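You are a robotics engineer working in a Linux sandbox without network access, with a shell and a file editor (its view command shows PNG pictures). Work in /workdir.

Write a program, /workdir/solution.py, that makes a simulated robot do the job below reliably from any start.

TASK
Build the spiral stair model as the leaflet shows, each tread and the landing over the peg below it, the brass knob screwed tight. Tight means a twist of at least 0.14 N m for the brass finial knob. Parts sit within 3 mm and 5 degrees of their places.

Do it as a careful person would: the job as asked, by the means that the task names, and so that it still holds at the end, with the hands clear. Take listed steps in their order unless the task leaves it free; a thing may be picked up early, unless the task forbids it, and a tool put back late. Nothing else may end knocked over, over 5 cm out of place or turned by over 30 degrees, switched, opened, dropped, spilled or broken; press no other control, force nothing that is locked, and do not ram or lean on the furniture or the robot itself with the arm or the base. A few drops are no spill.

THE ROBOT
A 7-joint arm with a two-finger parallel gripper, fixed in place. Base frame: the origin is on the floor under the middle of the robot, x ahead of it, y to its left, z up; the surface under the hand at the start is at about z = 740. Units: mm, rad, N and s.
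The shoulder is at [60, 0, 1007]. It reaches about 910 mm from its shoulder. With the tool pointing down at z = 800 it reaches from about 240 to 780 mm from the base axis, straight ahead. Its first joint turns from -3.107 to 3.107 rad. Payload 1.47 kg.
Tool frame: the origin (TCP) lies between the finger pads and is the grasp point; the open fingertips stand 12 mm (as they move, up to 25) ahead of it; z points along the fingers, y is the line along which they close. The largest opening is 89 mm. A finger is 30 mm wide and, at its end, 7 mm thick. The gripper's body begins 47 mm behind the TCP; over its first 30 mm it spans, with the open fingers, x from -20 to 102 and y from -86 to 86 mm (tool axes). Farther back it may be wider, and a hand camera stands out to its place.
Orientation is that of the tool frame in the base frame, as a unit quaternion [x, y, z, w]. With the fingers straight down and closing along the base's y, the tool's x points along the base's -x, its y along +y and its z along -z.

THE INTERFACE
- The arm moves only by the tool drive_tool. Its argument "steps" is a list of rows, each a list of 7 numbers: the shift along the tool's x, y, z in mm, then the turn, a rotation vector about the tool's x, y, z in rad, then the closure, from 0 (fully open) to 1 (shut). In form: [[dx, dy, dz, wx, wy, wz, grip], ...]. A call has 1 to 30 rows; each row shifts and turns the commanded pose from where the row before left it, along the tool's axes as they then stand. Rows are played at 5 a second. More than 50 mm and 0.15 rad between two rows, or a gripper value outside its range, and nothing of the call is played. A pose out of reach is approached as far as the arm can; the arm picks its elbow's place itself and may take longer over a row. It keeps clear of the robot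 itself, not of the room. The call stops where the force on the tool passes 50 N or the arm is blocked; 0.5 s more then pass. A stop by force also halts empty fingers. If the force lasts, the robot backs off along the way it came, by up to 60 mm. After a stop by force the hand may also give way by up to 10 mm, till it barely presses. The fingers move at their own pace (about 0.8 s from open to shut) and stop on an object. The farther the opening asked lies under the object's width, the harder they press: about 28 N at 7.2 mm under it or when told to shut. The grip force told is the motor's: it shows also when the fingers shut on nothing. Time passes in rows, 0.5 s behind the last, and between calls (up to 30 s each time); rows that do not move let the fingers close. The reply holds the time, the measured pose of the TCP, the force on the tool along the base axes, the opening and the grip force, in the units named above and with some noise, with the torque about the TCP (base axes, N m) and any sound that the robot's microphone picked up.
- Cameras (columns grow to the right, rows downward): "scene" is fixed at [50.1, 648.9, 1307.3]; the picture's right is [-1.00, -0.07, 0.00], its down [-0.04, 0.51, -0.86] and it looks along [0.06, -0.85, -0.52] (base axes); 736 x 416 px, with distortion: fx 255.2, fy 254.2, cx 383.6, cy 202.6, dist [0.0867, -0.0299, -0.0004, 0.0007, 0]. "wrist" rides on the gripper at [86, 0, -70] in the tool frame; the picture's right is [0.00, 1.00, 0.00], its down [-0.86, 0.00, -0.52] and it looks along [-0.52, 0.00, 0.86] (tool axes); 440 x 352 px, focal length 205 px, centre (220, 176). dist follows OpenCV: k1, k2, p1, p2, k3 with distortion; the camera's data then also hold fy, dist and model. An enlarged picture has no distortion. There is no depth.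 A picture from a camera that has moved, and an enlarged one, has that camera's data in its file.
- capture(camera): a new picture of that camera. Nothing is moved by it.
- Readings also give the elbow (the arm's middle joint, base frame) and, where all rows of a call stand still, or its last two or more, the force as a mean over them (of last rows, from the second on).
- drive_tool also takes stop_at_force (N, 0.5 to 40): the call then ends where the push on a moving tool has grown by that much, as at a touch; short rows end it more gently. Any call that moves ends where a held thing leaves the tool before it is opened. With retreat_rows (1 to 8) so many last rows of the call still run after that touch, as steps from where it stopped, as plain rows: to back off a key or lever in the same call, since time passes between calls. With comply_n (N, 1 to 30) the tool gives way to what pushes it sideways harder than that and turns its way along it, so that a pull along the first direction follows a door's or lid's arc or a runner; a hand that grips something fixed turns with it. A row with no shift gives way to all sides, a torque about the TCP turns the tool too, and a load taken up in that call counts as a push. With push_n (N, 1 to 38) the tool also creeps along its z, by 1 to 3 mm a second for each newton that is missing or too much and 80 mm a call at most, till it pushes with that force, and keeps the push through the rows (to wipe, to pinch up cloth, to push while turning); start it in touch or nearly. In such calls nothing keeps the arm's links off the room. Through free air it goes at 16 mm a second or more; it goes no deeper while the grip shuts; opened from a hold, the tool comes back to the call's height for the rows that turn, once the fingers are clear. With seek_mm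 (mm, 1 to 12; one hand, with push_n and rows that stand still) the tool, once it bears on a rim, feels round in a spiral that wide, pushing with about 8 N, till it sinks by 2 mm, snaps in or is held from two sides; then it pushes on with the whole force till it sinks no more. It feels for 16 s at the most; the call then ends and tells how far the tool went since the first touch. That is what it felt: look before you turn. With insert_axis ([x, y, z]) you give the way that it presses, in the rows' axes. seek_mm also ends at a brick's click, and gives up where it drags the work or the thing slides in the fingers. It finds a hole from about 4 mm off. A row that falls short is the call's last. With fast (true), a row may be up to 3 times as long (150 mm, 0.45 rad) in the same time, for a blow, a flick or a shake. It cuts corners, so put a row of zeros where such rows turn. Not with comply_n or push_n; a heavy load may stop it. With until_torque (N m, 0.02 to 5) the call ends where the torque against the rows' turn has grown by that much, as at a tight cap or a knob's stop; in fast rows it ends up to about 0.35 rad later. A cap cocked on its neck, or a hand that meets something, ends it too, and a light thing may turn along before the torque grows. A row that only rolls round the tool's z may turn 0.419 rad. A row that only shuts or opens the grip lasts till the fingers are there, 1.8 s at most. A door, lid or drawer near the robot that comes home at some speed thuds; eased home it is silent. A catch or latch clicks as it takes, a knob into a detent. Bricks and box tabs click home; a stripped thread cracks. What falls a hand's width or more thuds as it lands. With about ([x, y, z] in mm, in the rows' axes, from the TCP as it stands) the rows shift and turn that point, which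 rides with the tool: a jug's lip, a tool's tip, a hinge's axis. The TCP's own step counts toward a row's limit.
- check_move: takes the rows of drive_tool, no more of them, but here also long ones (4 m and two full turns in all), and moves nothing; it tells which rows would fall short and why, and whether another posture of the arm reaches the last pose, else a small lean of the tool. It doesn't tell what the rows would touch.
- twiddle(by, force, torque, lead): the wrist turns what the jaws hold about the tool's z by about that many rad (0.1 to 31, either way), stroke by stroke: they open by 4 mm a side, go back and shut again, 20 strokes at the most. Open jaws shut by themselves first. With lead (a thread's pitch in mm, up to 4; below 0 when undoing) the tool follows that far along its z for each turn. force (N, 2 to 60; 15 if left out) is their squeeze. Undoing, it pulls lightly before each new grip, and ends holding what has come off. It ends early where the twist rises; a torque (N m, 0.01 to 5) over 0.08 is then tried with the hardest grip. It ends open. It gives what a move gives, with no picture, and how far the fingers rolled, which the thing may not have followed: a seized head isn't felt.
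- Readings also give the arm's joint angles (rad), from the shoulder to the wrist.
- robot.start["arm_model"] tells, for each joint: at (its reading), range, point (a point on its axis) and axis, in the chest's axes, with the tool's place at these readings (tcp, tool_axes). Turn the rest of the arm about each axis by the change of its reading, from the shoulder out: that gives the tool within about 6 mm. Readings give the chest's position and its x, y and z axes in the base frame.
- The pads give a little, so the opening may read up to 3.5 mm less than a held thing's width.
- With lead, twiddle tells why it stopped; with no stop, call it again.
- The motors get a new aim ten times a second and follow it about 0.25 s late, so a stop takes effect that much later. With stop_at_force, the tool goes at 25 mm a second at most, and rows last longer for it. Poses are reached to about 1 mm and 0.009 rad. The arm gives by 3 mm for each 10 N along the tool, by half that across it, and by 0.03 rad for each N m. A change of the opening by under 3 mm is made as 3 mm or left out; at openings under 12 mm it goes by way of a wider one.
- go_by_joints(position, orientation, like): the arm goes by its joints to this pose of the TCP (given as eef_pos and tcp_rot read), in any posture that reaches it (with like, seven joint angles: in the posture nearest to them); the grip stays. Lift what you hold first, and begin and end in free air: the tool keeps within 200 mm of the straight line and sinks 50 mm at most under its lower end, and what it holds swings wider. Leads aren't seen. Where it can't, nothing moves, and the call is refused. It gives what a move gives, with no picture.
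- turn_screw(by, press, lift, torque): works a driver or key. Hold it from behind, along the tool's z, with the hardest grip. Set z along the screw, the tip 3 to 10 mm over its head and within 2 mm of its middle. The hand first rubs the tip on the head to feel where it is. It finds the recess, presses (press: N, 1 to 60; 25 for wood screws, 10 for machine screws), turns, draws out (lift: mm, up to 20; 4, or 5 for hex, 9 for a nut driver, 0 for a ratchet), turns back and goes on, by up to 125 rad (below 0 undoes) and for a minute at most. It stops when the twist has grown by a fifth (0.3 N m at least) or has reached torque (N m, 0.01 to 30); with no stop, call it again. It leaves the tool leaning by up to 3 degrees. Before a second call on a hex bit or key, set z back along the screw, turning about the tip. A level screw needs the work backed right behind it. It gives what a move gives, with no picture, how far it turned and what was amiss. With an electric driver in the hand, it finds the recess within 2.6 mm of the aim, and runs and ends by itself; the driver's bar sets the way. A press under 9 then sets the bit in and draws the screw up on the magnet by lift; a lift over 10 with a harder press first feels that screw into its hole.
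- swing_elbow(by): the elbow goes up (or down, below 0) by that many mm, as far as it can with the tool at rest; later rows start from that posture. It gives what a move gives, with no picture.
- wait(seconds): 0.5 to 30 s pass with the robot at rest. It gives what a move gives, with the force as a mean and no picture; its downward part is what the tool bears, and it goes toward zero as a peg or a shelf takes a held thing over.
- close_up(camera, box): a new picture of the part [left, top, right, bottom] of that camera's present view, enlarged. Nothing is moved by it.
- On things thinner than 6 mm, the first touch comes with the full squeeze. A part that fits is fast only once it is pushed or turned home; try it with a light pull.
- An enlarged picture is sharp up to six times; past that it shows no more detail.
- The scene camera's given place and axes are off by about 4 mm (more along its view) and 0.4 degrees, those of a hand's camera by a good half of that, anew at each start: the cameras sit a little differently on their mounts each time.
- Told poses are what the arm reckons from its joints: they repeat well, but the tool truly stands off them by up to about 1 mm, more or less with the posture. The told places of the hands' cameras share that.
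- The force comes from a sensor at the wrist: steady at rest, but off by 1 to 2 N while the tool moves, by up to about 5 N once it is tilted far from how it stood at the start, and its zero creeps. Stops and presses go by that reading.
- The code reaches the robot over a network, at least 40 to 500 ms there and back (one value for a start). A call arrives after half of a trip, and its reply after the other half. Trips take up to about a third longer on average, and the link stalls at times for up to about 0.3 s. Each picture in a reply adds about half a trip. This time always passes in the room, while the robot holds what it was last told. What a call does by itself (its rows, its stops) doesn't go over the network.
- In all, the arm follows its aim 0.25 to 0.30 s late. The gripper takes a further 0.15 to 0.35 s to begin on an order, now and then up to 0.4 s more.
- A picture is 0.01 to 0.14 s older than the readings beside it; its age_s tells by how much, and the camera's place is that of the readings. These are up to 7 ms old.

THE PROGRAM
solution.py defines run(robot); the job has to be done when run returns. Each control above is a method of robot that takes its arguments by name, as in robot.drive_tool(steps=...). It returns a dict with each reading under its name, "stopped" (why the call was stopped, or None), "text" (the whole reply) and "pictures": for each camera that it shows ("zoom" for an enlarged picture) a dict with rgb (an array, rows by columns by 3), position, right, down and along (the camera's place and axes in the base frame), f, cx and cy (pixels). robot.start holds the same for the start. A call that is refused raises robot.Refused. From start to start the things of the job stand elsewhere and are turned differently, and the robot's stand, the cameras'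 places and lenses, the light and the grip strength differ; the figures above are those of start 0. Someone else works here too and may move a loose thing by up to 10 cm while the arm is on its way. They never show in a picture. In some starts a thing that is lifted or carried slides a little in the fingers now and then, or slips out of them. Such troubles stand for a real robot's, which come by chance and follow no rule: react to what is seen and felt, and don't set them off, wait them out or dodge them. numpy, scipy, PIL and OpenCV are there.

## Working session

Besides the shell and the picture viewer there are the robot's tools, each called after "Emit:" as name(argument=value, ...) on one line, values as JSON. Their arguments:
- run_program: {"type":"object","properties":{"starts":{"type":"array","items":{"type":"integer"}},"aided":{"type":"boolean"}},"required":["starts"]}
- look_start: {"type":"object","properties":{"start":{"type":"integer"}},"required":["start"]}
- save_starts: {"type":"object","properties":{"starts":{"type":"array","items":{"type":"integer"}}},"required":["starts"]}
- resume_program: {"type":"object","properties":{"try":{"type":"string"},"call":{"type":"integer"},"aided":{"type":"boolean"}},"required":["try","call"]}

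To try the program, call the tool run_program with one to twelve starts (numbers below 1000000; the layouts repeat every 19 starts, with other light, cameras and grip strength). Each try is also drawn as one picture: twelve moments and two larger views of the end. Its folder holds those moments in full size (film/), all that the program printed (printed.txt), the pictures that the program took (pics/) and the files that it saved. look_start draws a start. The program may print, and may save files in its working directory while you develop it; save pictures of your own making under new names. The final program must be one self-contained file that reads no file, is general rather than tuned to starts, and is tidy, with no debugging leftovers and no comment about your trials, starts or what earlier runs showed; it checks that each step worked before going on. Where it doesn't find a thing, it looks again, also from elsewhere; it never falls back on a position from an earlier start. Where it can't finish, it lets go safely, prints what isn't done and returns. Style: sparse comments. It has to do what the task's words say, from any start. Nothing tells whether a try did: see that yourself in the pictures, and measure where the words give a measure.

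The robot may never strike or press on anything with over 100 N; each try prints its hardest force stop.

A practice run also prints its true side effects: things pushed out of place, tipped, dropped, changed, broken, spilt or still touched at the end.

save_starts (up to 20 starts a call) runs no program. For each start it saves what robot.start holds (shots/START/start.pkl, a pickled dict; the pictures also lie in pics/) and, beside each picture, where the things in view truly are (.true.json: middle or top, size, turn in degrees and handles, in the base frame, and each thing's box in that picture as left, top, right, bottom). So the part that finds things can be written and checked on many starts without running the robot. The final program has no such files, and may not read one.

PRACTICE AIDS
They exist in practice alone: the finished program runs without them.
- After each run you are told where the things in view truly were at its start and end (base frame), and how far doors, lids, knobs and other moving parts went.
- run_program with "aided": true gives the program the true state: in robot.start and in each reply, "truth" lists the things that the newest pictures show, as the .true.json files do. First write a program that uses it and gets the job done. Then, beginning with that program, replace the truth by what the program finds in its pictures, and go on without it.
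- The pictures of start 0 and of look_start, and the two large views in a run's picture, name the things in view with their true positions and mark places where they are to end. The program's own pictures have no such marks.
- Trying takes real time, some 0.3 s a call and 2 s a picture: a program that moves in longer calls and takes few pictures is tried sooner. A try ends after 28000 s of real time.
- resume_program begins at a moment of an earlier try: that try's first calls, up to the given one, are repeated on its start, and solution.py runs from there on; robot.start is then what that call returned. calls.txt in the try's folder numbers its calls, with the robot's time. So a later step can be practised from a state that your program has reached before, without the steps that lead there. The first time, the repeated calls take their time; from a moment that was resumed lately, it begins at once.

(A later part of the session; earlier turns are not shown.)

```bash
cd /workdir; wc -l dev/src/*.py dev/src_v1/*.py; cat dev/build.sh; cat dev/src/00_head.py dev/src/10_kin.py dev/src/15_frames.py dev/src/20_parts.py dev/src/25_body.py
```

```text
    15 dev/src/00_head.py
    67 dev/src/10_kin.py
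    59 dev/src/15_frames.py
   180 dev/src/20_parts.py
    59 dev/src/25_body.py
   406 dev/src/30_vision.py
   402 dev/src/40_plan.py
    64 dev/src/50_arm.py
   571 dev/src/60_job.py
    14 dev/src_v1/00_head.py
    67 dev/src_v1/10_kin.py
    51 dev/src_v1/15_frames.py
   121 dev/src_v1/20_parts.py
    59 dev/src_v1/25_body.py
   350 dev/src_v1/30_vision.py
   331 dev/src_v1/40_plan.py
    64 dev/src_v1/50_arm.py
   571 dev/src_v1/60_job.py
  3451 total
#!/bin/bash
# usage: build.sh [extra dev file ...]
cd /workdir; cat dev/src/*.py "$@" > solution.py; python -m py_compile solution.py && wc -l solution.py
"""Builds the spiral stair model: twelve treads, the landing, the sleeve and the knob."""
import itertools

import cv2
import numpy as np
from scipy.ndimage import gaussian_filter
from scipy.sparse.csgraph import dijkstra
from scipy.spatial import cKDTree
from scipy.spatial.transform import Rotation


class Trouble(Exception):
    """A step did not work out."""


SHOULDER = np.array([60.0, 0.0, 1007.0])
UPPER, UPPER_OFF, FORE, FORE_OFF, WRIST_OFF, HAND = 293.0, 52.5, 342.5, 77.5, 76.0, 246.8
Q_MIN = np.array([-3.054, -2.024, -3.054, -0.052, -3.054, -1.658, -3.054])
Q_MAX = np.array([3.054, 2.059, 3.054, 3.159, 3.054, 3.106, 3.054])


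def dot(a, b):
    return (a * b).sum(-1)


def unit(a):
    return a / np.maximum(np.linalg.norm(a, axis=-1, keepdims=True), 1e-9)


def spin(v, axis, angle):
    """Turns v about an axis that is square to it."""
    return v * np.cos(angle)[..., None] + np.cross(axis, v) * np.sin(angle)[..., None]


def angle_about(a, b, axis):
    return np.arctan2(dot(np.cross(a, b), axis), dot(a, b))


def forward(q):
    """Frames (origin, axes) of the forearm, the wrist link and the tool."""
    q = np.moveaxis(np.asarray(q, float), -1, 0)
    up = np.array([0.0, 0.0, 1.0])
    a2 = spin(np.array([0.0, 1.0, 0.0]), up, q[0])
    a3 = spin(up, a2, q[1])
    a4 = spin(a2, a3, q[2])
    elbow = SHOULDER + UPPER * a3 + UPPER_OFF * np.cross(a4, a3)
    a5 = spin(a3, a4, q[3])
    wrist = elbow + FORE * a5 - FORE_OFF * np.cross(a4, a5)
    a6 = spin(a4, a5, q[4])
    z = spin(a5, a6, q[5])
    out = np.cross(z, a6)
    x = spin(out, z, q[6])
    return ((wrist, np.stack([np.cross(a6, a5), a6, a5], -1)),
            (wrist, np.stack([-out, a6, z], -1)),
            (wrist + WRIST_OFF * out + HAND * z, np.stack([x, np.cross(z, x), z], -1)))


def inverse(p, R, q7):
    """All postures for a tool pose, four for each angle of the last joint; NaN where there is none."""
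    q7 = np.asarray(q7, float)[:, None, None]
    sign6, sign2 = np.array([1.0, -1.0])[:, None], np.array([1.0, -1.0])
    z = R[:, 2]
    out = spin(R[:, 0], z, -q7)
    a6 = np.cross(out, z)
    wrist = p - HAND * z - WRIST_OFF * out
    d = np.linalg.norm(wrist - SHOULDER, axis=-1)
    line = unit(wrist - SHOULDER)
    l1, l2 = np.hypot(UPPER, UPPER_OFF), np.hypot(FORE, FORE_OFF)
    with np.errstate(invalid='ignore'):
        at_wrist = np.arccos((d * d + l2 * l2 - l1 * l1) / (2 * d * l2)) + np.arctan2(FORE_OFF, FORE)
        at_shoulder = np.arccos((d * d + l1 * l1 - l2 * l2) / (2 * d * l1)) + np.arctan2(UPPER_OFF, UPPER)
        a, b = dot(out, line), dot(z, line)
        q6 = np.arctan2(a, b) + sign6 * np.arccos(np.cos(at_wrist) / np.hypot(a, b))
    q6 = (q6 + np.pi) % (2 * np.pi) - np.pi
    a5 = spin(z, a6, -q6)
    a4 = unit(np.cross(line, a5))
    a3 = spin(line, a4, -at_shoulder)
    q1 = np.arctan2(sign2 * a3[..., 1], sign2 * a3[..., 0])
    q2 = sign2 * np.arccos(np.clip(a3[..., 2], -1, 1))
    q3 = angle_about(np.stack([-np.sin(q1), np.cos(q1), 0 * q1], -1), a4, a3)
    q = np.broadcast_arrays(q1, q2, q3, at_wrist + at_shoulder, angle_about(a4, a6, a5), q6, q7)
    return np.stack(q, -1).reshape(-1, 7)


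X, Y, Z = np.eye(3)


def frame(p=(0, 0, 0), R=np.eye(3)):
    T = np.eye(4)
    T[:3, :3], T[:3, 3] = R, p
    return T


def turn(axis, angle):
    return frame(R=Rotation.from_euler(axis, angle).as_matrix())


def flat(x, y, z, yaw):
    return frame((x, y, z)) @ turn('z', yaw)


def onto(a, b):
    """The least turn that takes direction a to b."""
    return frame(R=Rotation.align_vectors([b], [a])[0].as_matrix())


def twist(v):
    return frame(v[:3], Rotation.from_rotvec(v[3:]).as_matrix())


def apply(T, P):
    return np.asarray(P, float) @ T[:3, :3].T + T[:3, 3]


def inv(T):
    return frame(-T[:3, :3].T @ T[:3, 3], T[:3, :3].T)


def shifted(T, by):
    return frame(by) @ T


def yaw_of(T):
    return np.arctan2(T[1, 0], T[0, 0])


def tilt_of(T):
    return np.arccos(np.clip(T[2, 2], -1, 1))


def wrap(a):
    return (a + np.pi) % (2 * np.pi) - np.pi


def rotvec(T):
    return Rotation.from_matrix(T[:3, :3]).as_rotvec()


def hand_at(p, yaw, lean=0.0):
    """Tool pose with the camera on the side of yaw, and the wrist leaning to that side."""
    return flat(*p, yaw) @ turn('y', lean) @ turn('x', np.pi)


# ---- The kit (mm). A part's frame lies at the bottom of its post hole, with x along the part.

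TABLE = 740.0
BASE_RADIUS, BASE_HEIGHT = 78.0, 14.0
POST_RADIUS, POST_HEIGHT = 4.0, 233.0
HOLE_RADIUS, PEG_HEIGHT = 4.5, 7.0
STEP_ANGLE = np.radians(24)
PEG = 34 * np.array([np.cos(STEP_ANGLE / 2), np.sin(STEP_ANGLE / 2)])
SOCKET = PEG * [1, -1]
THREAD_PITCH, TIGHT = 1.25, 0.14
MARK = np.array([[16.0, -14], [74, -14], [74, 14], [16, 14]])
STRIP = np.array([[42, -11.5], [77, -11.5], [77, -8.5], [42, -8.5]])


def ring(radius, n):
    a = np.arange(n) * 2 * np.pi / n
    return radius * np.stack([np.cos(a), np.sin(a)], 1)


def at_height(xy, z):
    return np.column_stack([xy, np.full(len(xy), float(z))])


def polygon_edges(corners, z, dark_outside=True, spacing=2.0):
    """Edge samples as rows of point, tangent and the direction to the darker side."""
    rows = []
    for a, b in zip(corners, np.roll(corners, -1, 0)):
        n = max(1, round(np.linalg.norm(b - a) / spacing))
        t = unit(b - a)
        d = np.array([t[1], -t[0]]) * (1 if dark_outside else -1)
        rows += [[*(a + (b - a) * (k + 0.5) / n), z, *t, 0, *d, 0] for k in range(n)]
    return np.array(rows)


def circle_edges(centre, radius, z, dark_outside=True, n=20):
    out = at_height(ring(1, n), 0)
    return np.hstack([[*centre, z] + radius * out, np.cross([0, 0, 1], out), out if dark_outside else -out])


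def outline_edges(view, T, vertices, dark_outside):
    """Edge samples along the silhouette of a convex body."""
    uv = view.project(apply(T, vertices)).astype(np.float32)
    hull = vertices[cv2.convexHull(uv, returnPoints=False)[:, 0]]
    rows = []
    for a, b in zip(hull, np.roll(hull, -1, 0)):
        n = max(1, round(np.linalg.norm(b - a) / 1.5))
        rows += [[*(a + (b - a) * (k + 0.5) / n), *unit(b - a)] for k in range(n)]
    rows = np.array(rows)
    out = unit(rows[:, :3] - vertices.mean(0))
    return np.hstack([rows, out if dark_outside else -out])


def points_within(outline, spacing):
    grid = itertools.product(*(np.arange(low + spacing / 2, high, spacing) for low, high in zip(outline.min(0), outline.max(0))))
    return np.array([p for p in grid if cv2.pointPolygonTest(outline.astype(np.float32), p, False) > 0])


class Kind:
    def __init__(self, name, outline, height, colour, width):
        self.name, self.outline, self.height, self.colour, self.width = name, outline, height, colour, width
        self.vertices = np.vstack([at_height(outline, 0), at_height(outline, height)])
        rim = polygon_edges(outline, 0, spacing=5)[:, :2]
        face = np.vstack([outline, rim, points_within(outline, 9)])
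        self.points = np.vstack([at_height(face, height), at_height(rim[::2], height / 2), at_height(face, 0)])
        self.middle = (self.vertices.min(0) + self.vertices.max(0)) / 2
        self.half = np.ptp(self.vertices, axis=0) / 2
        self.grip_height = 8.0 if height > 25 else 2.2

    def width_along(self, closing):
        return self.height if abs(closing[2]) > 0.7 else self.width

    def bearing(self, closing):
        """Points on the middle plane between the faces that the pads can press when they close along that axis."""
        return at_height(points_within(self.outline, 2), self.height / 2) if abs(closing[2]) > 0.7 else self.flank()

    def face_seen(self, eye):
        """The height of the flat face that an eye in the part's frame looks onto, or None."""
        rise = unit(eye - self.middle)[2]
        return None if abs(rise) < 0.25 else self.height * (rise > 0)


class Slab(Kind):
    round = False

    def __init__(self, name, outline, colour, width, pegged):
        super().__init__(name, outline, 15.0, colour, width)
        self.rim, self.foot = polygon_edges(outline, 15), polygon_edges(outline, 0)
        self.marks = {z: np.vstack([circle_edges((0, 0), HOLE_RADIUS, z, False), circle_edges(SOCKET, 3.1, z, False, 16)])
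                      for z in (0, 15)}
        if pegged:
            self.marks[15] = np.vstack([self.marks[15], polygon_edges(STRIP, 15, False, 1.5)])
            self.points = np.vstack([self.points, at_height(PEG + ring(2.5, 4), 15 + PEG_HEIGHT)])

    def edges(self, view, T):
        if is_upright(T):
            return [(np.vstack([self.rim, self.marks[15]]), view.red)]
        eye = apply(inv(T), view.eye)
        facing, face = dot(self.foot[:, 6:], eye - self.foot[:, :3]) > 25, self.face_seen(eye)
        sides = np.vstack([self.rim[facing | (eye[2] > 15)], self.foot[facing | (eye[2] < 0)]])
        return [(sides, view.level)] + ([] if face is None else [(self.marks[face], view.red)])

    def flank(self):
        return np.array(list(itertools.product(np.arange(self.outline[2, 0] + 1, 80, 2), [self.middle[1]], np.arange(1.5, 15, 2))))

    def closings(self, up):
        return [Y, -Y, Z, -Z]

    def stances(self, closing):
        """Ways to stand, as the regrasps then still needed, the axis that points up and the degrees it may be off."""
        return [(0, Z, 40), (1, -X, 0), (2, -Z, 0), (2, Y, 0), (2, -Y, 0)]


class Round(Kind):
    round = True

    def flank(self):
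        return np.arange(0.5, 27.5 if self.height > 25 else 15, 0.5)[:, None] * Z

    def closings(self, up):
        return at_height(ring(1, 12), 0) if abs(up[2]) > 0.97 else [unit(np.cross(Z, up)), unit(np.cross(up, Z)), Z, -Z]

    def stances(self, closing):
        across = ring(1, 8) if abs(closing[2]) > 0.7 else [(closing[1], -closing[0]), (-closing[1], closing[0])]
        return [(0, Z, 20), *((1, up, 10 * (abs(closing[2]) < 0.7)) for up in unit(at_height(across, 0))), (2, -Z, 0)]


class Sleeve(Round):
    def edges(self, view, T):
        eye = apply(inv(T), view.eye)
        edges, face = [(outline_edges(view, T, self.vertices, False), view.green)], self.face_seen(eye)
        if face is not None:
            rim = circle_edges((0, 0), 10, face, n=32)
            edges.append((np.vstack([circle_edges((0, 0), HOLE_RADIUS, face, False), rim[rim[:, 6:] @ eye > 30]]), 2 * view.red))
        return edges


class Knob(Round):
    def edges(self, view, T):
        body = np.vstack([at_height(self.outline, 0), at_height(self.outline, 15), at_height(ring(11.4, 12), 19), [0, 0, 21]])
        edges = [(outline_edges(view, T, body, True), view.gold if T[2, 3] < TABLE + 45 else view.level)]
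        if self.face_seen(apply(inv(T), view.eye)) == 0:
            edges.append((circle_edges((0, 0), HOLE_RADIUS, 0, False), 2 * view.red))
        return edges


POST_TIP = np.vstack([at_height(ring(radius, 24), POST_HEIGHT - down) for radius, down in ((3, 0), (4, 1.5), (4, 12))])
NOSE = ring(14, 16)[4:13]
TREAD = Slab('tread', np.vstack([[80, -14], [80, 14], NOSE]), 'wood', 28, True)
LANDING = Slab('landing', np.vstack([[80, -14], [80, 40], [22, 40], NOSE[1:]]), 'white', 54, False)
SLEEVE = Sleeve('sleeve', ring(10, 32), 28.0, 'black', 20)
KNOB = Knob('knob', ring(13.46, 12), 21.0, 'brass', 26)
ORDER = [TREAD] * 12 + [LANDING, SLEEVE, KNOB]
# The overhanging stack rolls forward round the post as it grows and is clamped, so each part is set back by that much.
SET_BACK = np.radians(np.interp(range(len(ORDER)), (1, 4, 7.5, 12), (0, 1.9, 3.4, 1.4)))


def is_upright(T):
    return tilt_of(T) < 1e-3 and abs(T[2, 3] - TABLE) < 0.05


def settled(kind, T):
    """The pose T, made exact if it is about upright on the table."""
    if kind is SLEEVE and T[2, 2] < 0:
        T = T @ frame((0, 0, kind.height)) @ turn('x', np.pi)
    middle = apply(T, kind.middle)
    if tilt_of(T) > (0.2 if kind.round else 0.05) or abs(middle[2] - kind.middle[2] - TABLE) > 3.5:
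        return T
    return flat(*middle[:2], TABLE, 0 if kind.round else yaw_of(T)) @ frame(-kind.middle * [1, 1, 0])


class Part:
    def __init__(self, kind, pose, sure=True):
        self.kind, self.pose, self.sure, self.upright = kind, pose, sure, is_upright(pose)
        self.middle, self.points = apply(pose, kind.middle), apply(pose, kind.points)
        self.hull = self.middle + 1.1 * (self.points - self.middle)

    def away_from(self, other):
        return np.linalg.norm(self.points - other.points, axis=1).max() if self.kind is other.kind else np.inf


# ---- The robot's shape, as rounded boxes: rows of centre, half size and rounding.

OPEN = 89.0
CAMERA = frame((85.75, 0, -70.95), np.array([[0, 1, 0], [-0.8558, 0, -0.5173], [-0.5173, 0, 0.8558]]).T)


def fingertip(opening):
    """How far the fingertips stand ahead of the TCP."""
    return np.sqrt(50 ** 2 - (opening / 2 - 11) ** 2) - 24.8


def box(x, y, z):
    spans = np.array([x, y, z], float)
    return [*spans.mean(1), *np.abs(spans[:, 1] - spans[:, 0]) / 2, 0]


def balls(a, b, n):
    return [[*s[:3], 0, 0, 0, s[3]] for s in np.linspace(a, b, n)]


def finger_boxes(opening):
    y, t = opening / 2, fingertip(opening)
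    side = [((-15, 15), (y, y + 7), (t - 15, t)), ((-16, 16), (y, y + 14), (t - 45, t - 15)),
            ((-14, 14), (y, y + 22), (t - 55, t - 32)), ((-12, 12), (y + 5, y + 37), (t - 75, t - 47)),
            ((-10, 10), (y + 10, min(y + 52, 87)), (t - 100, t - 62))]
    return np.array([box(xs, s * np.array(ys), zs) for xs, ys, zs in side for s in (1, -1)])


HAND_BOXES = np.array([box((-27, 29), (-52, 52), (-85, -45)), box((-36, 37), (-50, 50), (-150, -85)),
                       box((-30, 30), (-58, 58), (-176, -150)), box((-58, -25), (-20, 20), (-120, -79)),
                       box((72, 113), (-17, 17), (-102, -55)), box((35, 85), (-7, 7), (-126, -85))])
FOREARM_BOXES = np.array(balls((0, -25, 0, 42), (0, -58, 0, 44), 2) + balls((0, -66, -35, 40), (0, -68, -100, 38), 3)
                         + balls((0, -55, -135, 40), (0, -10, -185, 44), 3) + balls((0, 0, -215, 46), (0, 0, -340, 55), 5)
                         + balls((0, -22, -40, 37), (0, -8, -150, 38), 5))
WRIST_BOXES = np.array(balls((0, 5, 0, 42), (-76, 0, 0, 45), 4) + balls((-76, 0, 25, 42), (-76, 0, 85, 39), 4)
                       + [[-40, 0, 28, 0, 0, 0, 36]])


def box_corners(b):
    return b[:3] + b[3:6] * np.array(list(itertools.product((-1, 1), repeat=3)))


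def gap(origins, axes, boxes, obstacles, far=30.0):
    """Distance, at each pose, from the boxes to the table and the obstacles (rows of point and radius)."""
    up = axes[:, 2]
    bottoms = origins[:, 2:] + up @ boxes[:, :3].T - np.abs(up) @ boxes[:, 3:6].T - boxes[:, 6]
    least = np.minimum(bottoms.min(1) - TABLE, far)
    size = boxes[:, 3:6] + boxes[:, 6:] + far + 20
    low, high = (boxes[:, :3] - size).min(0), (boxes[:, :3] + size).max(0)
    centres, extents = origins + axes @ ((low + high) / 2), np.abs(axes) @ ((high - low) / 2)
    near = obstacles[((obstacles[:, :3] > (centres - extents).min(0)) & (obstacles[:, :3] < (centres + extents).max(0))).all(1)]
    local = (near[:, :3] - origins[:, None]) @ axes
    pose, point = np.nonzero(((local > low) & (local < high)).all(-1))
    out = np.abs(local[pose, point].astype(np.float32)[:, None] - boxes[:, :3].astype(np.float32)) - boxes[:, 3:6].astype(np.float32)
    distance = np.sqrt(dot(np.maximum(out, 0), out)) + np.minimum(out.max(-1), 0) - boxes[:, 6]
    np.minimum.at(least, pose, distance.min(1) - near[point, 3])
    return least
```

```bash
cd /workdir; cat dev/src/30_vision.py
```

```text
# ---- Seeing


def table_tint(pic):
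    """Red against blue of the table top, from a picture that is mostly of it."""
    L = np.log(pic['rgb'][:200].astype(np.float32) + 6)
    tint = L[..., 0] - L[..., 2]
    return float(np.median(tint[tint < np.percentile(tint, 15) + 0.12]))


def true_tool(told, mount):
    outward = unit((told[:3, 3] - SHOULDER) * [1, 1, 0])
    tilt = mount[6] * outward + mount[7] * np.array([-outward[1], outward[0], 0])
    return frame(told[:3, 3], Rotation.from_rotvec(tilt).as_matrix() @ told[:3, :3])


class View:
    """A picture with its camera. The mount error is a twist of the camera and two tilts of the wrist."""

    def __init__(self, pic, mount, tint):
        self.f, self.centre = pic['f'], np.array([pic['cx'], pic['cy']]) - 0.5
        self.told = frame(pic['position'], np.stack([pic['right'], pic['down'], pic['along']], 1)) @ inv(CAMERA)
        self.set_mount(mount)
        rgb = pic['rgb'].astype(np.float32)
        self.shape = rgb.shape[:2]
        self.free = np.ones(self.shape, np.uint8)
        L = np.log(cv2.GaussianBlur(rgb, (0, 0), 0.7) + 6)
        table = np.abs(L[..., 0] - L[..., 2] - tint) < 0.12
        ref = np.median(L[table], 0) if table.mean() > 0.02 else 4.6 + np.array([tint / 2, 0, -tint / 2])
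        L -= ref.astype(np.float32)
        self.tones = np.dstack([L[..., 0] - L[..., 2], L[..., 0] - L[..., 1], L[..., 1]])
        self.level = level = cv2.GaussianBlur(rgb, (0, 0), 0.5) / np.exp(ref).astype(np.float32)
        self.red, self.green = level[..., 0], level[..., 1]
        self.gold = level[..., 0] + level[..., 1] - 2 * level[..., 2]
        self.yellow = 2 * (L[..., 1] - L[..., 2])

    def set_mount(self, mount):
        self.tool = true_tool(self.told, mount)
        self.pose = self.tool @ CAMERA @ twist(mount[:6])
        self.eye = self.pose[:3, 3]

    def project(self, P):
        c = (P - self.eye) @ self.pose[:3, :3]
        return self.centre + self.f * c[..., :2] / np.maximum(c[..., 2:], 5.0)

    def on_plane(self, uv, z):
        ray = self.pose[:3, :3] @ [*(np.asarray(uv) - self.centre) / self.f, 1]
        return self.eye + ray * (z - self.eye[2]) / min(ray[2], -1e-3)

    def inside(self, uv, border=2):
        return (uv > border).all(-1) & (uv < np.array(self.shape[::-1]) - 1 - border).all(-1)

    def sample(self, image, uv):
        uv = np.clip(uv, -9, 9999).astype(np.float32)
        return cv2.remap(image, uv[..., 0], uv[..., 1], cv2.INTER_LINEAR, borderMode=cv2.BORDER_REPLICATE)

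    def hide(self, P):
        """Marks the picture of a convex body as not to be searched."""
        if ((P - self.eye) @ self.pose[:3, 2]).min() > 5:
            cv2.fillConvexPoly(self.free, cv2.convexHull(np.round(self.project(P)).astype(np.int32)), 0)

    def sees(self, P):
        uv = self.project(P)
        flat_uv = uv.reshape(-1, 2).round().astype(int).clip(0, np.array(self.shape[::-1]) - 1)
        return self.inside(uv) & (self.free[flat_uv[:, 1], flat_uv[:, 0]] > 0).reshape(uv.shape[:-1])

    def colours(self, P):
        """Masks of the colour classes at a grid of points."""
        warm, reddish, light = np.moveaxis(self.sample(self.tones, self.project(P)), -1, 0)
        seen = self.sees(P)
        brassy = reddish < 0.37 * warm
        masks = dict(table=(np.abs(warm) < 0.2) & (light > -0.7), wood=(warm > 0.75) & ~brassy & (light > -0.45),
                     white=(warm > 0.25) & (warm < 0.7) & (light > 0.2), brass=(warm > 0.6) & brassy,
                     black=(warm < 0.62) & (light < np.where(warm > 0.22, -0.15, -0.65)))
        return {'seen': seen, **{name: mask & seen for name, mask in masks.items()}}


def match_edges(view, T, edges, image, reach):
    """Looks across each edge, up to reach mm, for where the image falls the most or, if in colour, changes the most."""
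    P, along, dark = apply(T, edges[:, :3]), edges[:, 3:6] @ T[:3, :3].T, edges[:, 6:] @ T[:3, :3].T
    uv = view.project(P)
    t = unit(view.project(P + 0.2 * along) - uv)
    n = np.stack([t[:, 1], -t[:, 0]], 1)
    n *= np.sign(dot(n, view.project(P + 0.2 * dark) - uv))[:, None]
    scale = view.f / np.median(np.linalg.norm(P - view.eye, axis=1))
    width = max(reach * scale, 1.5)
    s = np.arange(-np.ceil(width) - 2, np.ceil(width) + 2.1, 0.5)
    line = uv[:, None] + s[None, :, None] * n[:, None]
    profile = sum(view.sample(image, line + k * t[:, None]) for k in (-1, 0, 1)) / 3
    fall = profile[:, :-4] + profile[:, 1:-3] - profile[:, 3:-1] - profile[:, 4:]
    if image.ndim == 3:
        fall = np.sqrt((fall ** 2).mean(-1))
    s = s[2:-2]
    peak = (fall[:, 1:-1] >= fall[:, :-2]) & (fall[:, 1:-1] > fall[:, 2:])
    merit = np.where(peak, np.minimum(fall[:, 1:-1], 0.8) * np.exp(-0.5 * (s[1:-1] / width) ** 2), 0)
    k, i = merit.argmax(1) + 1, np.arange(len(P))
    a, b, c = fall[i, k - 1], fall[i, k], fall[i, k + 1]
    offset = s[k] + 0.25 * np.clip((a - c) / np.minimum(a - 2 * b + c, -1e-6), -1, 1)
    found = uv + offset[:, None] * n
    seen = view.sees(P)
    weight = np.clip((b - 0.1) / 0.2, 0, 1) * (merit.max(1) > 0) * seen * view.inside(found)
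    return dict(view=view, points=edges[:, :3], normal=n, found=found, weight=weight, seen=seen,
                spread=np.full(len(P), max(width / 3, 0.5)), scale=scale)


def misses(T, match):
    return dot(match['view'].project(apply(T, match['points'])) - match['found'], match['normal'])


def solve(errors, matches, x, prior, rounds=3):
    """Robust Gauss-Newton on errors(x), with x drawn to zero by its prior spread."""
    weight, spread = (np.concatenate([m[key] for m in matches]) for key in ('weight', 'spread'))
    for _ in range(rounds):
        r = errors(x)
        J = np.stack([(errors(x + 1e-4 * e) - r) / 1e-4 for e in np.eye(len(x))], 1)
        w = 0.3 * weight / (spread ** 2 + r ** 2)
        x = x - np.linalg.solve(J.T @ (J * w[:, None]) + np.diag(prior ** -2.0), J.T @ (w * r) + x / prior ** 2)
    return x


def agreement(errors, matches):
    """Share of the edge samples in view that lie on an edge of the picture."""
    weight, seen = (np.concatenate([m[key] for m in matches]) for key in ('weight', 'seen'))
    near = np.abs(errors) < np.concatenate([np.full(len(m['seen']), 0.6 + 0.25 * m['scale']) for m in matches])
    return float((np.minimum(2 * weight, 1) * near).sum() / max(seen.sum(), 0.6 * len(seen)))


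LYING = np.array([8, 8, 1e-3, 1e-5, 1e-5, 0.2])
HELD = np.array([2, 1, 2, 0.02, 0.06, 0.02])
PIVOTED = np.array([1e-3, 1e-3, 1e-3, 1e-5, 0.1, 1e-5])
TUMBLED = np.array([3, 3, 3, 0.15, 0.15, 0.15])
ON_POST = np.array([1, 1, 5, 0.1, 0.1, 0.15])
SLIPS = [(x, 0, z, 0, pitch, 0) for pitch in (0, -0.15, 0.15, -0.3) for z in (0, 4) for x in (0, -5, 5, -10, 10)]


def fit_pose(views, kind, T, prior, reaches=(5, 3, 1.5, 0.8, 0.5), about=None):
    """Moves a part's model from pose T onto its edges in the pictures, which may be a little off against each other."""
    pivot = frame(kind.middle if about is None else about)
    prior = np.array([*prior, 0.2, *[0.5] * 2 * len(views) * (len(views) > 1)])

    def pose(x):
        return T @ pivot @ twist(x[:6]) @ inv(pivot)

    def errors(x):
        now, offsets = pose(x), np.append(x[7:], [0, 0]).reshape(-1, 2)
        return np.concatenate([misses(now, m) + m['scale'] * m['normal'] @ offsets[views.index(m['view'])] for m in matches]) + x[6]

    x = np.zeros(len(prior))
    for reach in reaches:
        matches = [match_edges(view, pose(x), edges, image, reach) for view in views for edges, image in kind.edges(view, pose(x))]
        x = solve(errors, matches, x, prior, 2)
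    return pose(x), agreement(errors(x), matches)


class Grid:
    """A map of the table at 2 mm a cell; rows run along x."""
    CELL = 2.0

    def __init__(self, x, y):
        self.corner = np.array([x[0], y[0]], float)
        self.xy = np.stack(np.meshgrid(np.arange(*x, self.CELL), np.arange(*y, self.CELL), indexing='ij'), -1)

    def at(self, z):
        return np.dstack([self.xy, np.full(self.xy.shape[:2], z)])

    def place(self, row, column):
        return self.corner + self.CELL * np.array([row, column])

    def cells(self, xy):
        index = np.round((np.asarray(xy)[..., :2] - self.corner) / self.CELL).astype(int)
        return tuple(np.moveaxis(index.clip(0, np.array(self.xy.shape[:2]) - 1), -1, 0))


def disc(diameter):
    n = int(diameter / Grid.CELL) | 1
    return cv2.getStructuringElement(cv2.MORPH_ELLIPSE, (n, n))


def correlate(image, kernel):
    return cv2.filter2D(image.astype(np.float32), -1, kernel.astype(np.float32) / kernel.sum(), borderType=cv2.BORDER_CONSTANT)


def stencil(kind, yaw, size=33):
    xy = apply(turn('z', yaw), at_height(kind.outline, 0) - kind.middle)[:, 1::-1] / Grid.CELL + size
    return cv2.fillPoly(np.zeros((2 * size + 1,) * 2, np.uint8), [np.round(xy * 16).astype(np.int32)], 1, shift=4)


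def blobs(mask, least_area):
    n, labels, stats, centres = cv2.connectedComponentsWithStats(mask.astype(np.uint8))
    return [(labels == i, stats[i], centres[i]) for i in range(1, n) if stats[i, 4] * Grid.CELL ** 2 >= least_area]


def stands_alone(blob, colours, least=0.4):
    """Whether table top shows round a blob."""
    blob = blob.astype(np.uint8)
    around = (cv2.dilate(blob, disc(56)) > cv2.dilate(blob, disc(16))) & colours['seen']
    return (colours['table'] & around).sum() >= least * max(around.sum(), 1)


def guess_slabs(view, grid, kind):
    colours = view.colours(grid.at(TABLE + kind.height))
    area = cv2.contourArea(kind.outline.astype(np.float32))
    mask = cv2.morphologyEx(colours[kind.colour].astype(np.uint8), cv2.MORPH_CLOSE, disc(10))
    yaws = np.radians(np.arange(0, 180 if kind is TREAD else 360, 7.5))
    stencils = [stencil(kind, yaw) for yaw in yaws]
    for blob, (left, top, w, h, size), _ in blobs(mask, 0.3 * area):
        if size * Grid.CELL ** 2 > 6 * area or not stands_alone(blob, colours, 0.25):
            continue
        top, left = max(top - 12, 0), max(left - 12, 0)
        window = np.s_[top:top + h + 24, left:left + w + 24]
        evidence = np.where(colours['seen'][window], 1.5 * mask[window] - 0.5, 0.5)
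        scores = np.stack([correlate(evidence, s) for s in stencils])
        while scores.max() > 0.62:
            k, row, column = np.unravel_index(scores.argmax(), scores.shape)
            middle = flat(*grid.place(top + row, left + column), TABLE, yaws[k])
            yield [middle @ turn('z', flip) @ frame(-kind.middle * [1, 1, 0]) for flip in ((0, np.pi) if kind is TREAD else (0,))]
            taken = np.zeros(evidence.shape, np.uint8)
            taken[row, column] = 1
            evidence[cv2.dilate(taken, stencils[k][::-1, ::-1]) > 0] = -0.5
            scores = np.stack([correlate(evidence, s) for s in stencils])


def guess_rounds(view, grid, kind):
    colours = view.colours(grid.at(TABLE + kind.height / 2))
    mask = cv2.morphologyEx(colours[kind.colour].astype(np.uint8), cv2.MORPH_CLOSE, disc(6))
    for blob, stats, centre in blobs(cv2.morphologyEx(mask, cv2.MORPH_OPEN, disc(12)), 170):
        if stats[4] * Grid.CELL ** 2 < 2000 and stands_alone(blob, colours):
            yield [flat(*grid.place(*centre[::-1]), TABLE, 0)]


def find_parts(view, grid):
    found = []
    for kind in (TREAD, LANDING, SLEEVE, KNOB):
        for guesses in (guess_rounds if kind.round else guess_slabs)(view, grid, kind):
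            pose, quality = max((fit_pose([view], kind, T, LYING) for T in guesses), key=lambda fit: fit[1])
            if quality > (0.4 if kind.round else 0.55):
                found.append((Part(kind, frame(pose[:3, 3]) if kind.round else pose), quality))
    return found


def colour_evidence(views, kind, P, obstacles):
    """How much the views speak for a part's being at each of the points."""
    colours = [view.colours(P) for view in views]
    others = [name for name in ('wood', 'white', 'brass') if name != kind.colour]
    evidence = np.mean([1.5 * c[kind.colour] - 0.5 * c['black'] - c['table'] - sum(0.7 * c[name] for name in others) for c in colours], 0)
    blocked = (P[..., 2] < TABLE - 1) | (cKDTree(obstacles[:, :3]).query(P, distance_upper_bound=3)[0] < 3)
    return evidence - 1.5 * blocked - 0.005 * (P[..., 2] - TABLE)


def silhouette_poses(views, kind, place, obstacles):
    """Distinct poses near a place in which a part would cover the most of its colour in all views."""
    cell, reach, count, chance = 2.5, kind.half[0] + 55, 1500, np.random.default_rng(0)
    corner, shape = np.array([*place[:2] - reach, TABLE - 3 * cell]), np.array([2 * reach, 2 * reach, reach + 15]) // cell
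    P = corner + cell * np.moveaxis(np.indices(shape.astype(int)), 0, -1)
    evidence = gaussian_filter(colour_evidence(views, kind, P.reshape(-1, *P.shape[2:]), obstacles).reshape(P.shape[:3]), 0.7)
    body = 0.9 * (kind.points - kind.middle)[::len(kind.points) // 70]

    def score(p, R):
        index = np.round((p[:, None] + body @ R.inv().as_matrix() - corner) / cell).clip(0, shape - 1).astype(int)
        return evidence[tuple(np.moveaxis(index, -1, 0))].mean(1) - 0.02 * np.maximum(np.linalg.norm((p - place)[:, :2], axis=1) - 45, 0)

    p = P.reshape(-1, 3)[chance.choice(np.argsort(gaussian_filter(evidence, 2), None)[-3000:], count)]
    R = Rotation.from_quat(chance.normal(size=(count, 4)))
    best = score(p, R)
    for step in np.geomspace(8, 0.7, 90):
        moved = p + chance.normal(0, step / 2, (count, 3))
        turned = Rotation.from_rotvec(chance.normal(0, step / 50, (count, 3))) * R
        scores = score(moved, turned)
        better = scores[:, None] > best[:, None]
        p, R, best = np.where(better, moved, p), Rotation.from_quat(np.where(better, turned.as_quat(), R.as_quat())), np.maximum(scores, best)
    poses, axes = [], [2] if kind.round else [0, 2]
    for k in np.argsort(-best)[:np.sum(best > max(best.max() - 0.4, 0.15))]:
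        T = frame(p[k], R[k].as_matrix()) @ frame(-kind.middle)
        if len(poses) < 24 and all(np.linalg.norm(apply(other, kind.middle) - p[k]) > 15 or np.linalg.norm((other - T)[:3, axes]) > 0.5 for other in poses):
            poses.append(T)
    return poses


def find_anyhow(views, kind, place, obstacles):
    """Pose of a part that lies near a place in any attitude, or None."""
    def merit(fit):
        pose, quality = fit
        seen = sum(view.sees(apply(pose, edges[:, :3])).sum() for view in views for edges, _ in kind.edges(view, pose))
        return seen * (quality - 0.4) * (apply(pose, kind.points)[:, 2].min() > TABLE - 4.5)

    fits = [fit_pose(views, kind, T, TUMBLED, (6, 4, 2.5, 1.5)) for T in silhouette_poses(views, kind, place, obstacles)]
    fits = [fit_pose(views, kind, T, TUMBLED, (2, 1.5, 1)) for T, _ in sorted(fits, key=merit)[-5:]]
    DEBUG[:] = sorted(((merit(f), f[1], f[0]) for f in fits), key=lambda f: -f[0])
    best = max(fits, key=merit, default=None)
    return best[0] if best and best[1] > 0.55 and merit(best) > 25 else None


DEBUG = []


def find_held(view, held, prior):
    """Pose in the hand of a held part, which may have slid or tipped between the pads."""
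    pads, kind = frame((0, 0, 18)), held.kind
    about = apply(inv(held.pose), pads[:3, 3])
    slips = SLIPS if prior is HELD else SLIPS[:1]
    if kind is KNOB:  # its outline tells little of its tilt, and its facets may stand any way
        prior, slips = prior * [1, 1, 1, 0.1, 0.03, 15], [(*slip[:5], yaw) for slip in slips for yaw in (0, 0.26)]
    best, best_quality = None, -1
    for slip in slips:
        pose, quality = fit_pose([view], kind, view.tool @ pads @ twist(slip) @ inv(pads) @ held.pose, prior, (3, 2, 1, 0.6), about)
        if quality > best_quality + 0.08:
            best, best_quality = pose, quality
        if best_quality > (0.72 if kind.round else 0.85):
            break
    pose, quality = fit_pose([view], kind, best, prior, (0.8, 0.5, 0.4), about)
    return inv(view.tool) @ pose, quality


def fit_on_post(view, kind, T):
    return fit_pose([view], kind, T, ON_POST, about=(0, 0, kind.height / 2))


def find_on_post(view, kind, seat, top):
    """Pose of a part that hangs anywhere on the post above its seat, or None."""
    for height in np.arange(0, top, 7):
        guesses = [seat @ flat(0, 0, height, yaw) for yaw in ([0] if kind.round else np.radians(np.arange(0, 360, 8)))]
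        guesses = [T for T in guesses if view.colours(apply(T, kind.points)[None])['table'].mean() < 0.25]
        for pose, quality in sorted((fit_on_post(view, kind, T) for T in guesses), key=lambda fit: -fit[1]):
            if quality > (0.6 if kind.round else 0.72) and pose[2, 3] > seat[2, 3] - 6:
                return pose
    return None


def is_seated(kind, pose, seat):
    error = inv(seat) @ pose
    height = error[2, 3] - 1 if kind.round else apply(error, (*SOCKET, 0))[2]
    return np.hypot(*error[:2, 3]) < 3.5 and abs(height) < 3.5 and (kind.round or abs(yaw_of(error)) < np.radians(3))


def support(view, part):
    return fit_pose([view], part.kind, part.pose, LYING / 5, (1.5, 0.8))[1]


def is_gone(view, part):
    colours = view.colours(part.points[None])
    return colours['table'].sum() > max(0.6 * colours['seen'].sum(), 0.25 * len(part.points))


def find_base(views, grid):
    """Rough pose of the base: on its top, at the post, with x along the white mark."""
    colours = [view.colours(grid.at(TABLE + BASE_HEIGHT)) for view in views]
    seen = np.maximum(sum(c['seen'].astype(float) for c in colours), 1)
    dark, table = (sum(c[name].astype(float) for c in colours) / seen for name in ('black', 'table'))
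    inner = np.pad(disc(2 * BASE_RADIUS), 12)
    outer = disc(2 * BASE_RADIUS + 48) - inner
    score = correlate(dark, inner) * np.minimum(correlate(table, outer), 0.5)
    if score.max() < 0.25:
        return None
    centre = grid.place(*np.unravel_index(score.argmax(), score.shape))
    inside = np.array([(x, y, 0) for x in range(20, 72, 4) for y in range(-12, 13, 4)], float)

    def brightness(yaw):
        P = apply(flat(*centre, TABLE + BASE_HEIGHT, yaw), inside)[None]
        return sum((np.clip(view.sample(view.green, view.project(P)), 0, 1.2) * view.sees(P)).sum() for view in views) / \
            max(sum(view.sees(P).sum() for view in views), 1)

    return flat(*centre, TABLE + BASE_HEIGHT, max(np.radians(np.arange(0, 360, 2)), key=brightness))


def find_open_table(views, grid):
    """The cells of the table top that are in sight, with the small things on it filled in."""
    covered = ~np.any([view.colours(grid.at(TABLE))['table'] for view in views], 0)
    _, labels = cv2.connectedComponents(cv2.morphologyEx(covered.astype(np.uint8), cv2.MORPH_OPEN, disc(50)))
    border = np.concatenate([labels[0], labels[-1], labels[:, 0], labels[:, -1]])
    return ~np.isin(labels, border[border > 0])


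def base_edges(view, T):
    eye = apply(inv(T), view.eye)
    rim = circle_edges((0, 0), BASE_RADIUS, 0, False, 120)
    far_rim = rim[rim[:, 6:] @ eye > -BASE_RADIUS + 10]
    tangents = np.arctan2(eye[1], eye[0]) + np.arccos(POST_RADIUS / max(np.hypot(*eye[:2]), 5)) * np.array([1, -1])
    post = np.array([[POST_RADIUS * np.cos(a), POST_RADIUS * np.sin(a), z, 0, 0, 1, np.cos(a), np.sin(a), 0]
                     for a in tangents for z in np.arange(POST_HEIGHT - 110, POST_HEIGHT - 14, 2.0)])
    tip = outline_edges(view, T, POST_TIP, True)
    tip = tip[tip[:, 2] > POST_HEIGHT - 6]
    return [(polygon_edges(MARK, 0), view.red), (far_rim, view.green), (np.vstack([post, tip]), view.yellow)]


def fit_base(views, base, mount_spread, reaches):
    """Pose of the base and error of the camera's mount, from pictures taken all round the post."""
    def pose(x):
        return shifted(base, x[8:11]) @ turn('z', x[11])

    def errors(x):
        for view in views:
            view.set_mount(x[:8])
        now = pose(x)
        return np.concatenate([misses(now, m) + x[12 + m['set']] for m in matches])

    x = np.zeros(15)
    prior = np.array([*mount_spread, 10, 10, 0.15, 0.1, 0.3, 0.3, 1.0])
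    for reach in reaches:
        matches = [dict(match_edges(view, pose(x), edges, image, reach), set=k)
                   for view in views for k, (edges, image) in enumerate(base_edges(view, pose(x)))]
        for m in matches:
            m['spread'] = np.maximum(m['spread'], 0.3 * m['scale'])
        x = solve(errors, matches, x, prior)
    return pose(x), x[:8], agreement(errors(x), matches)
```

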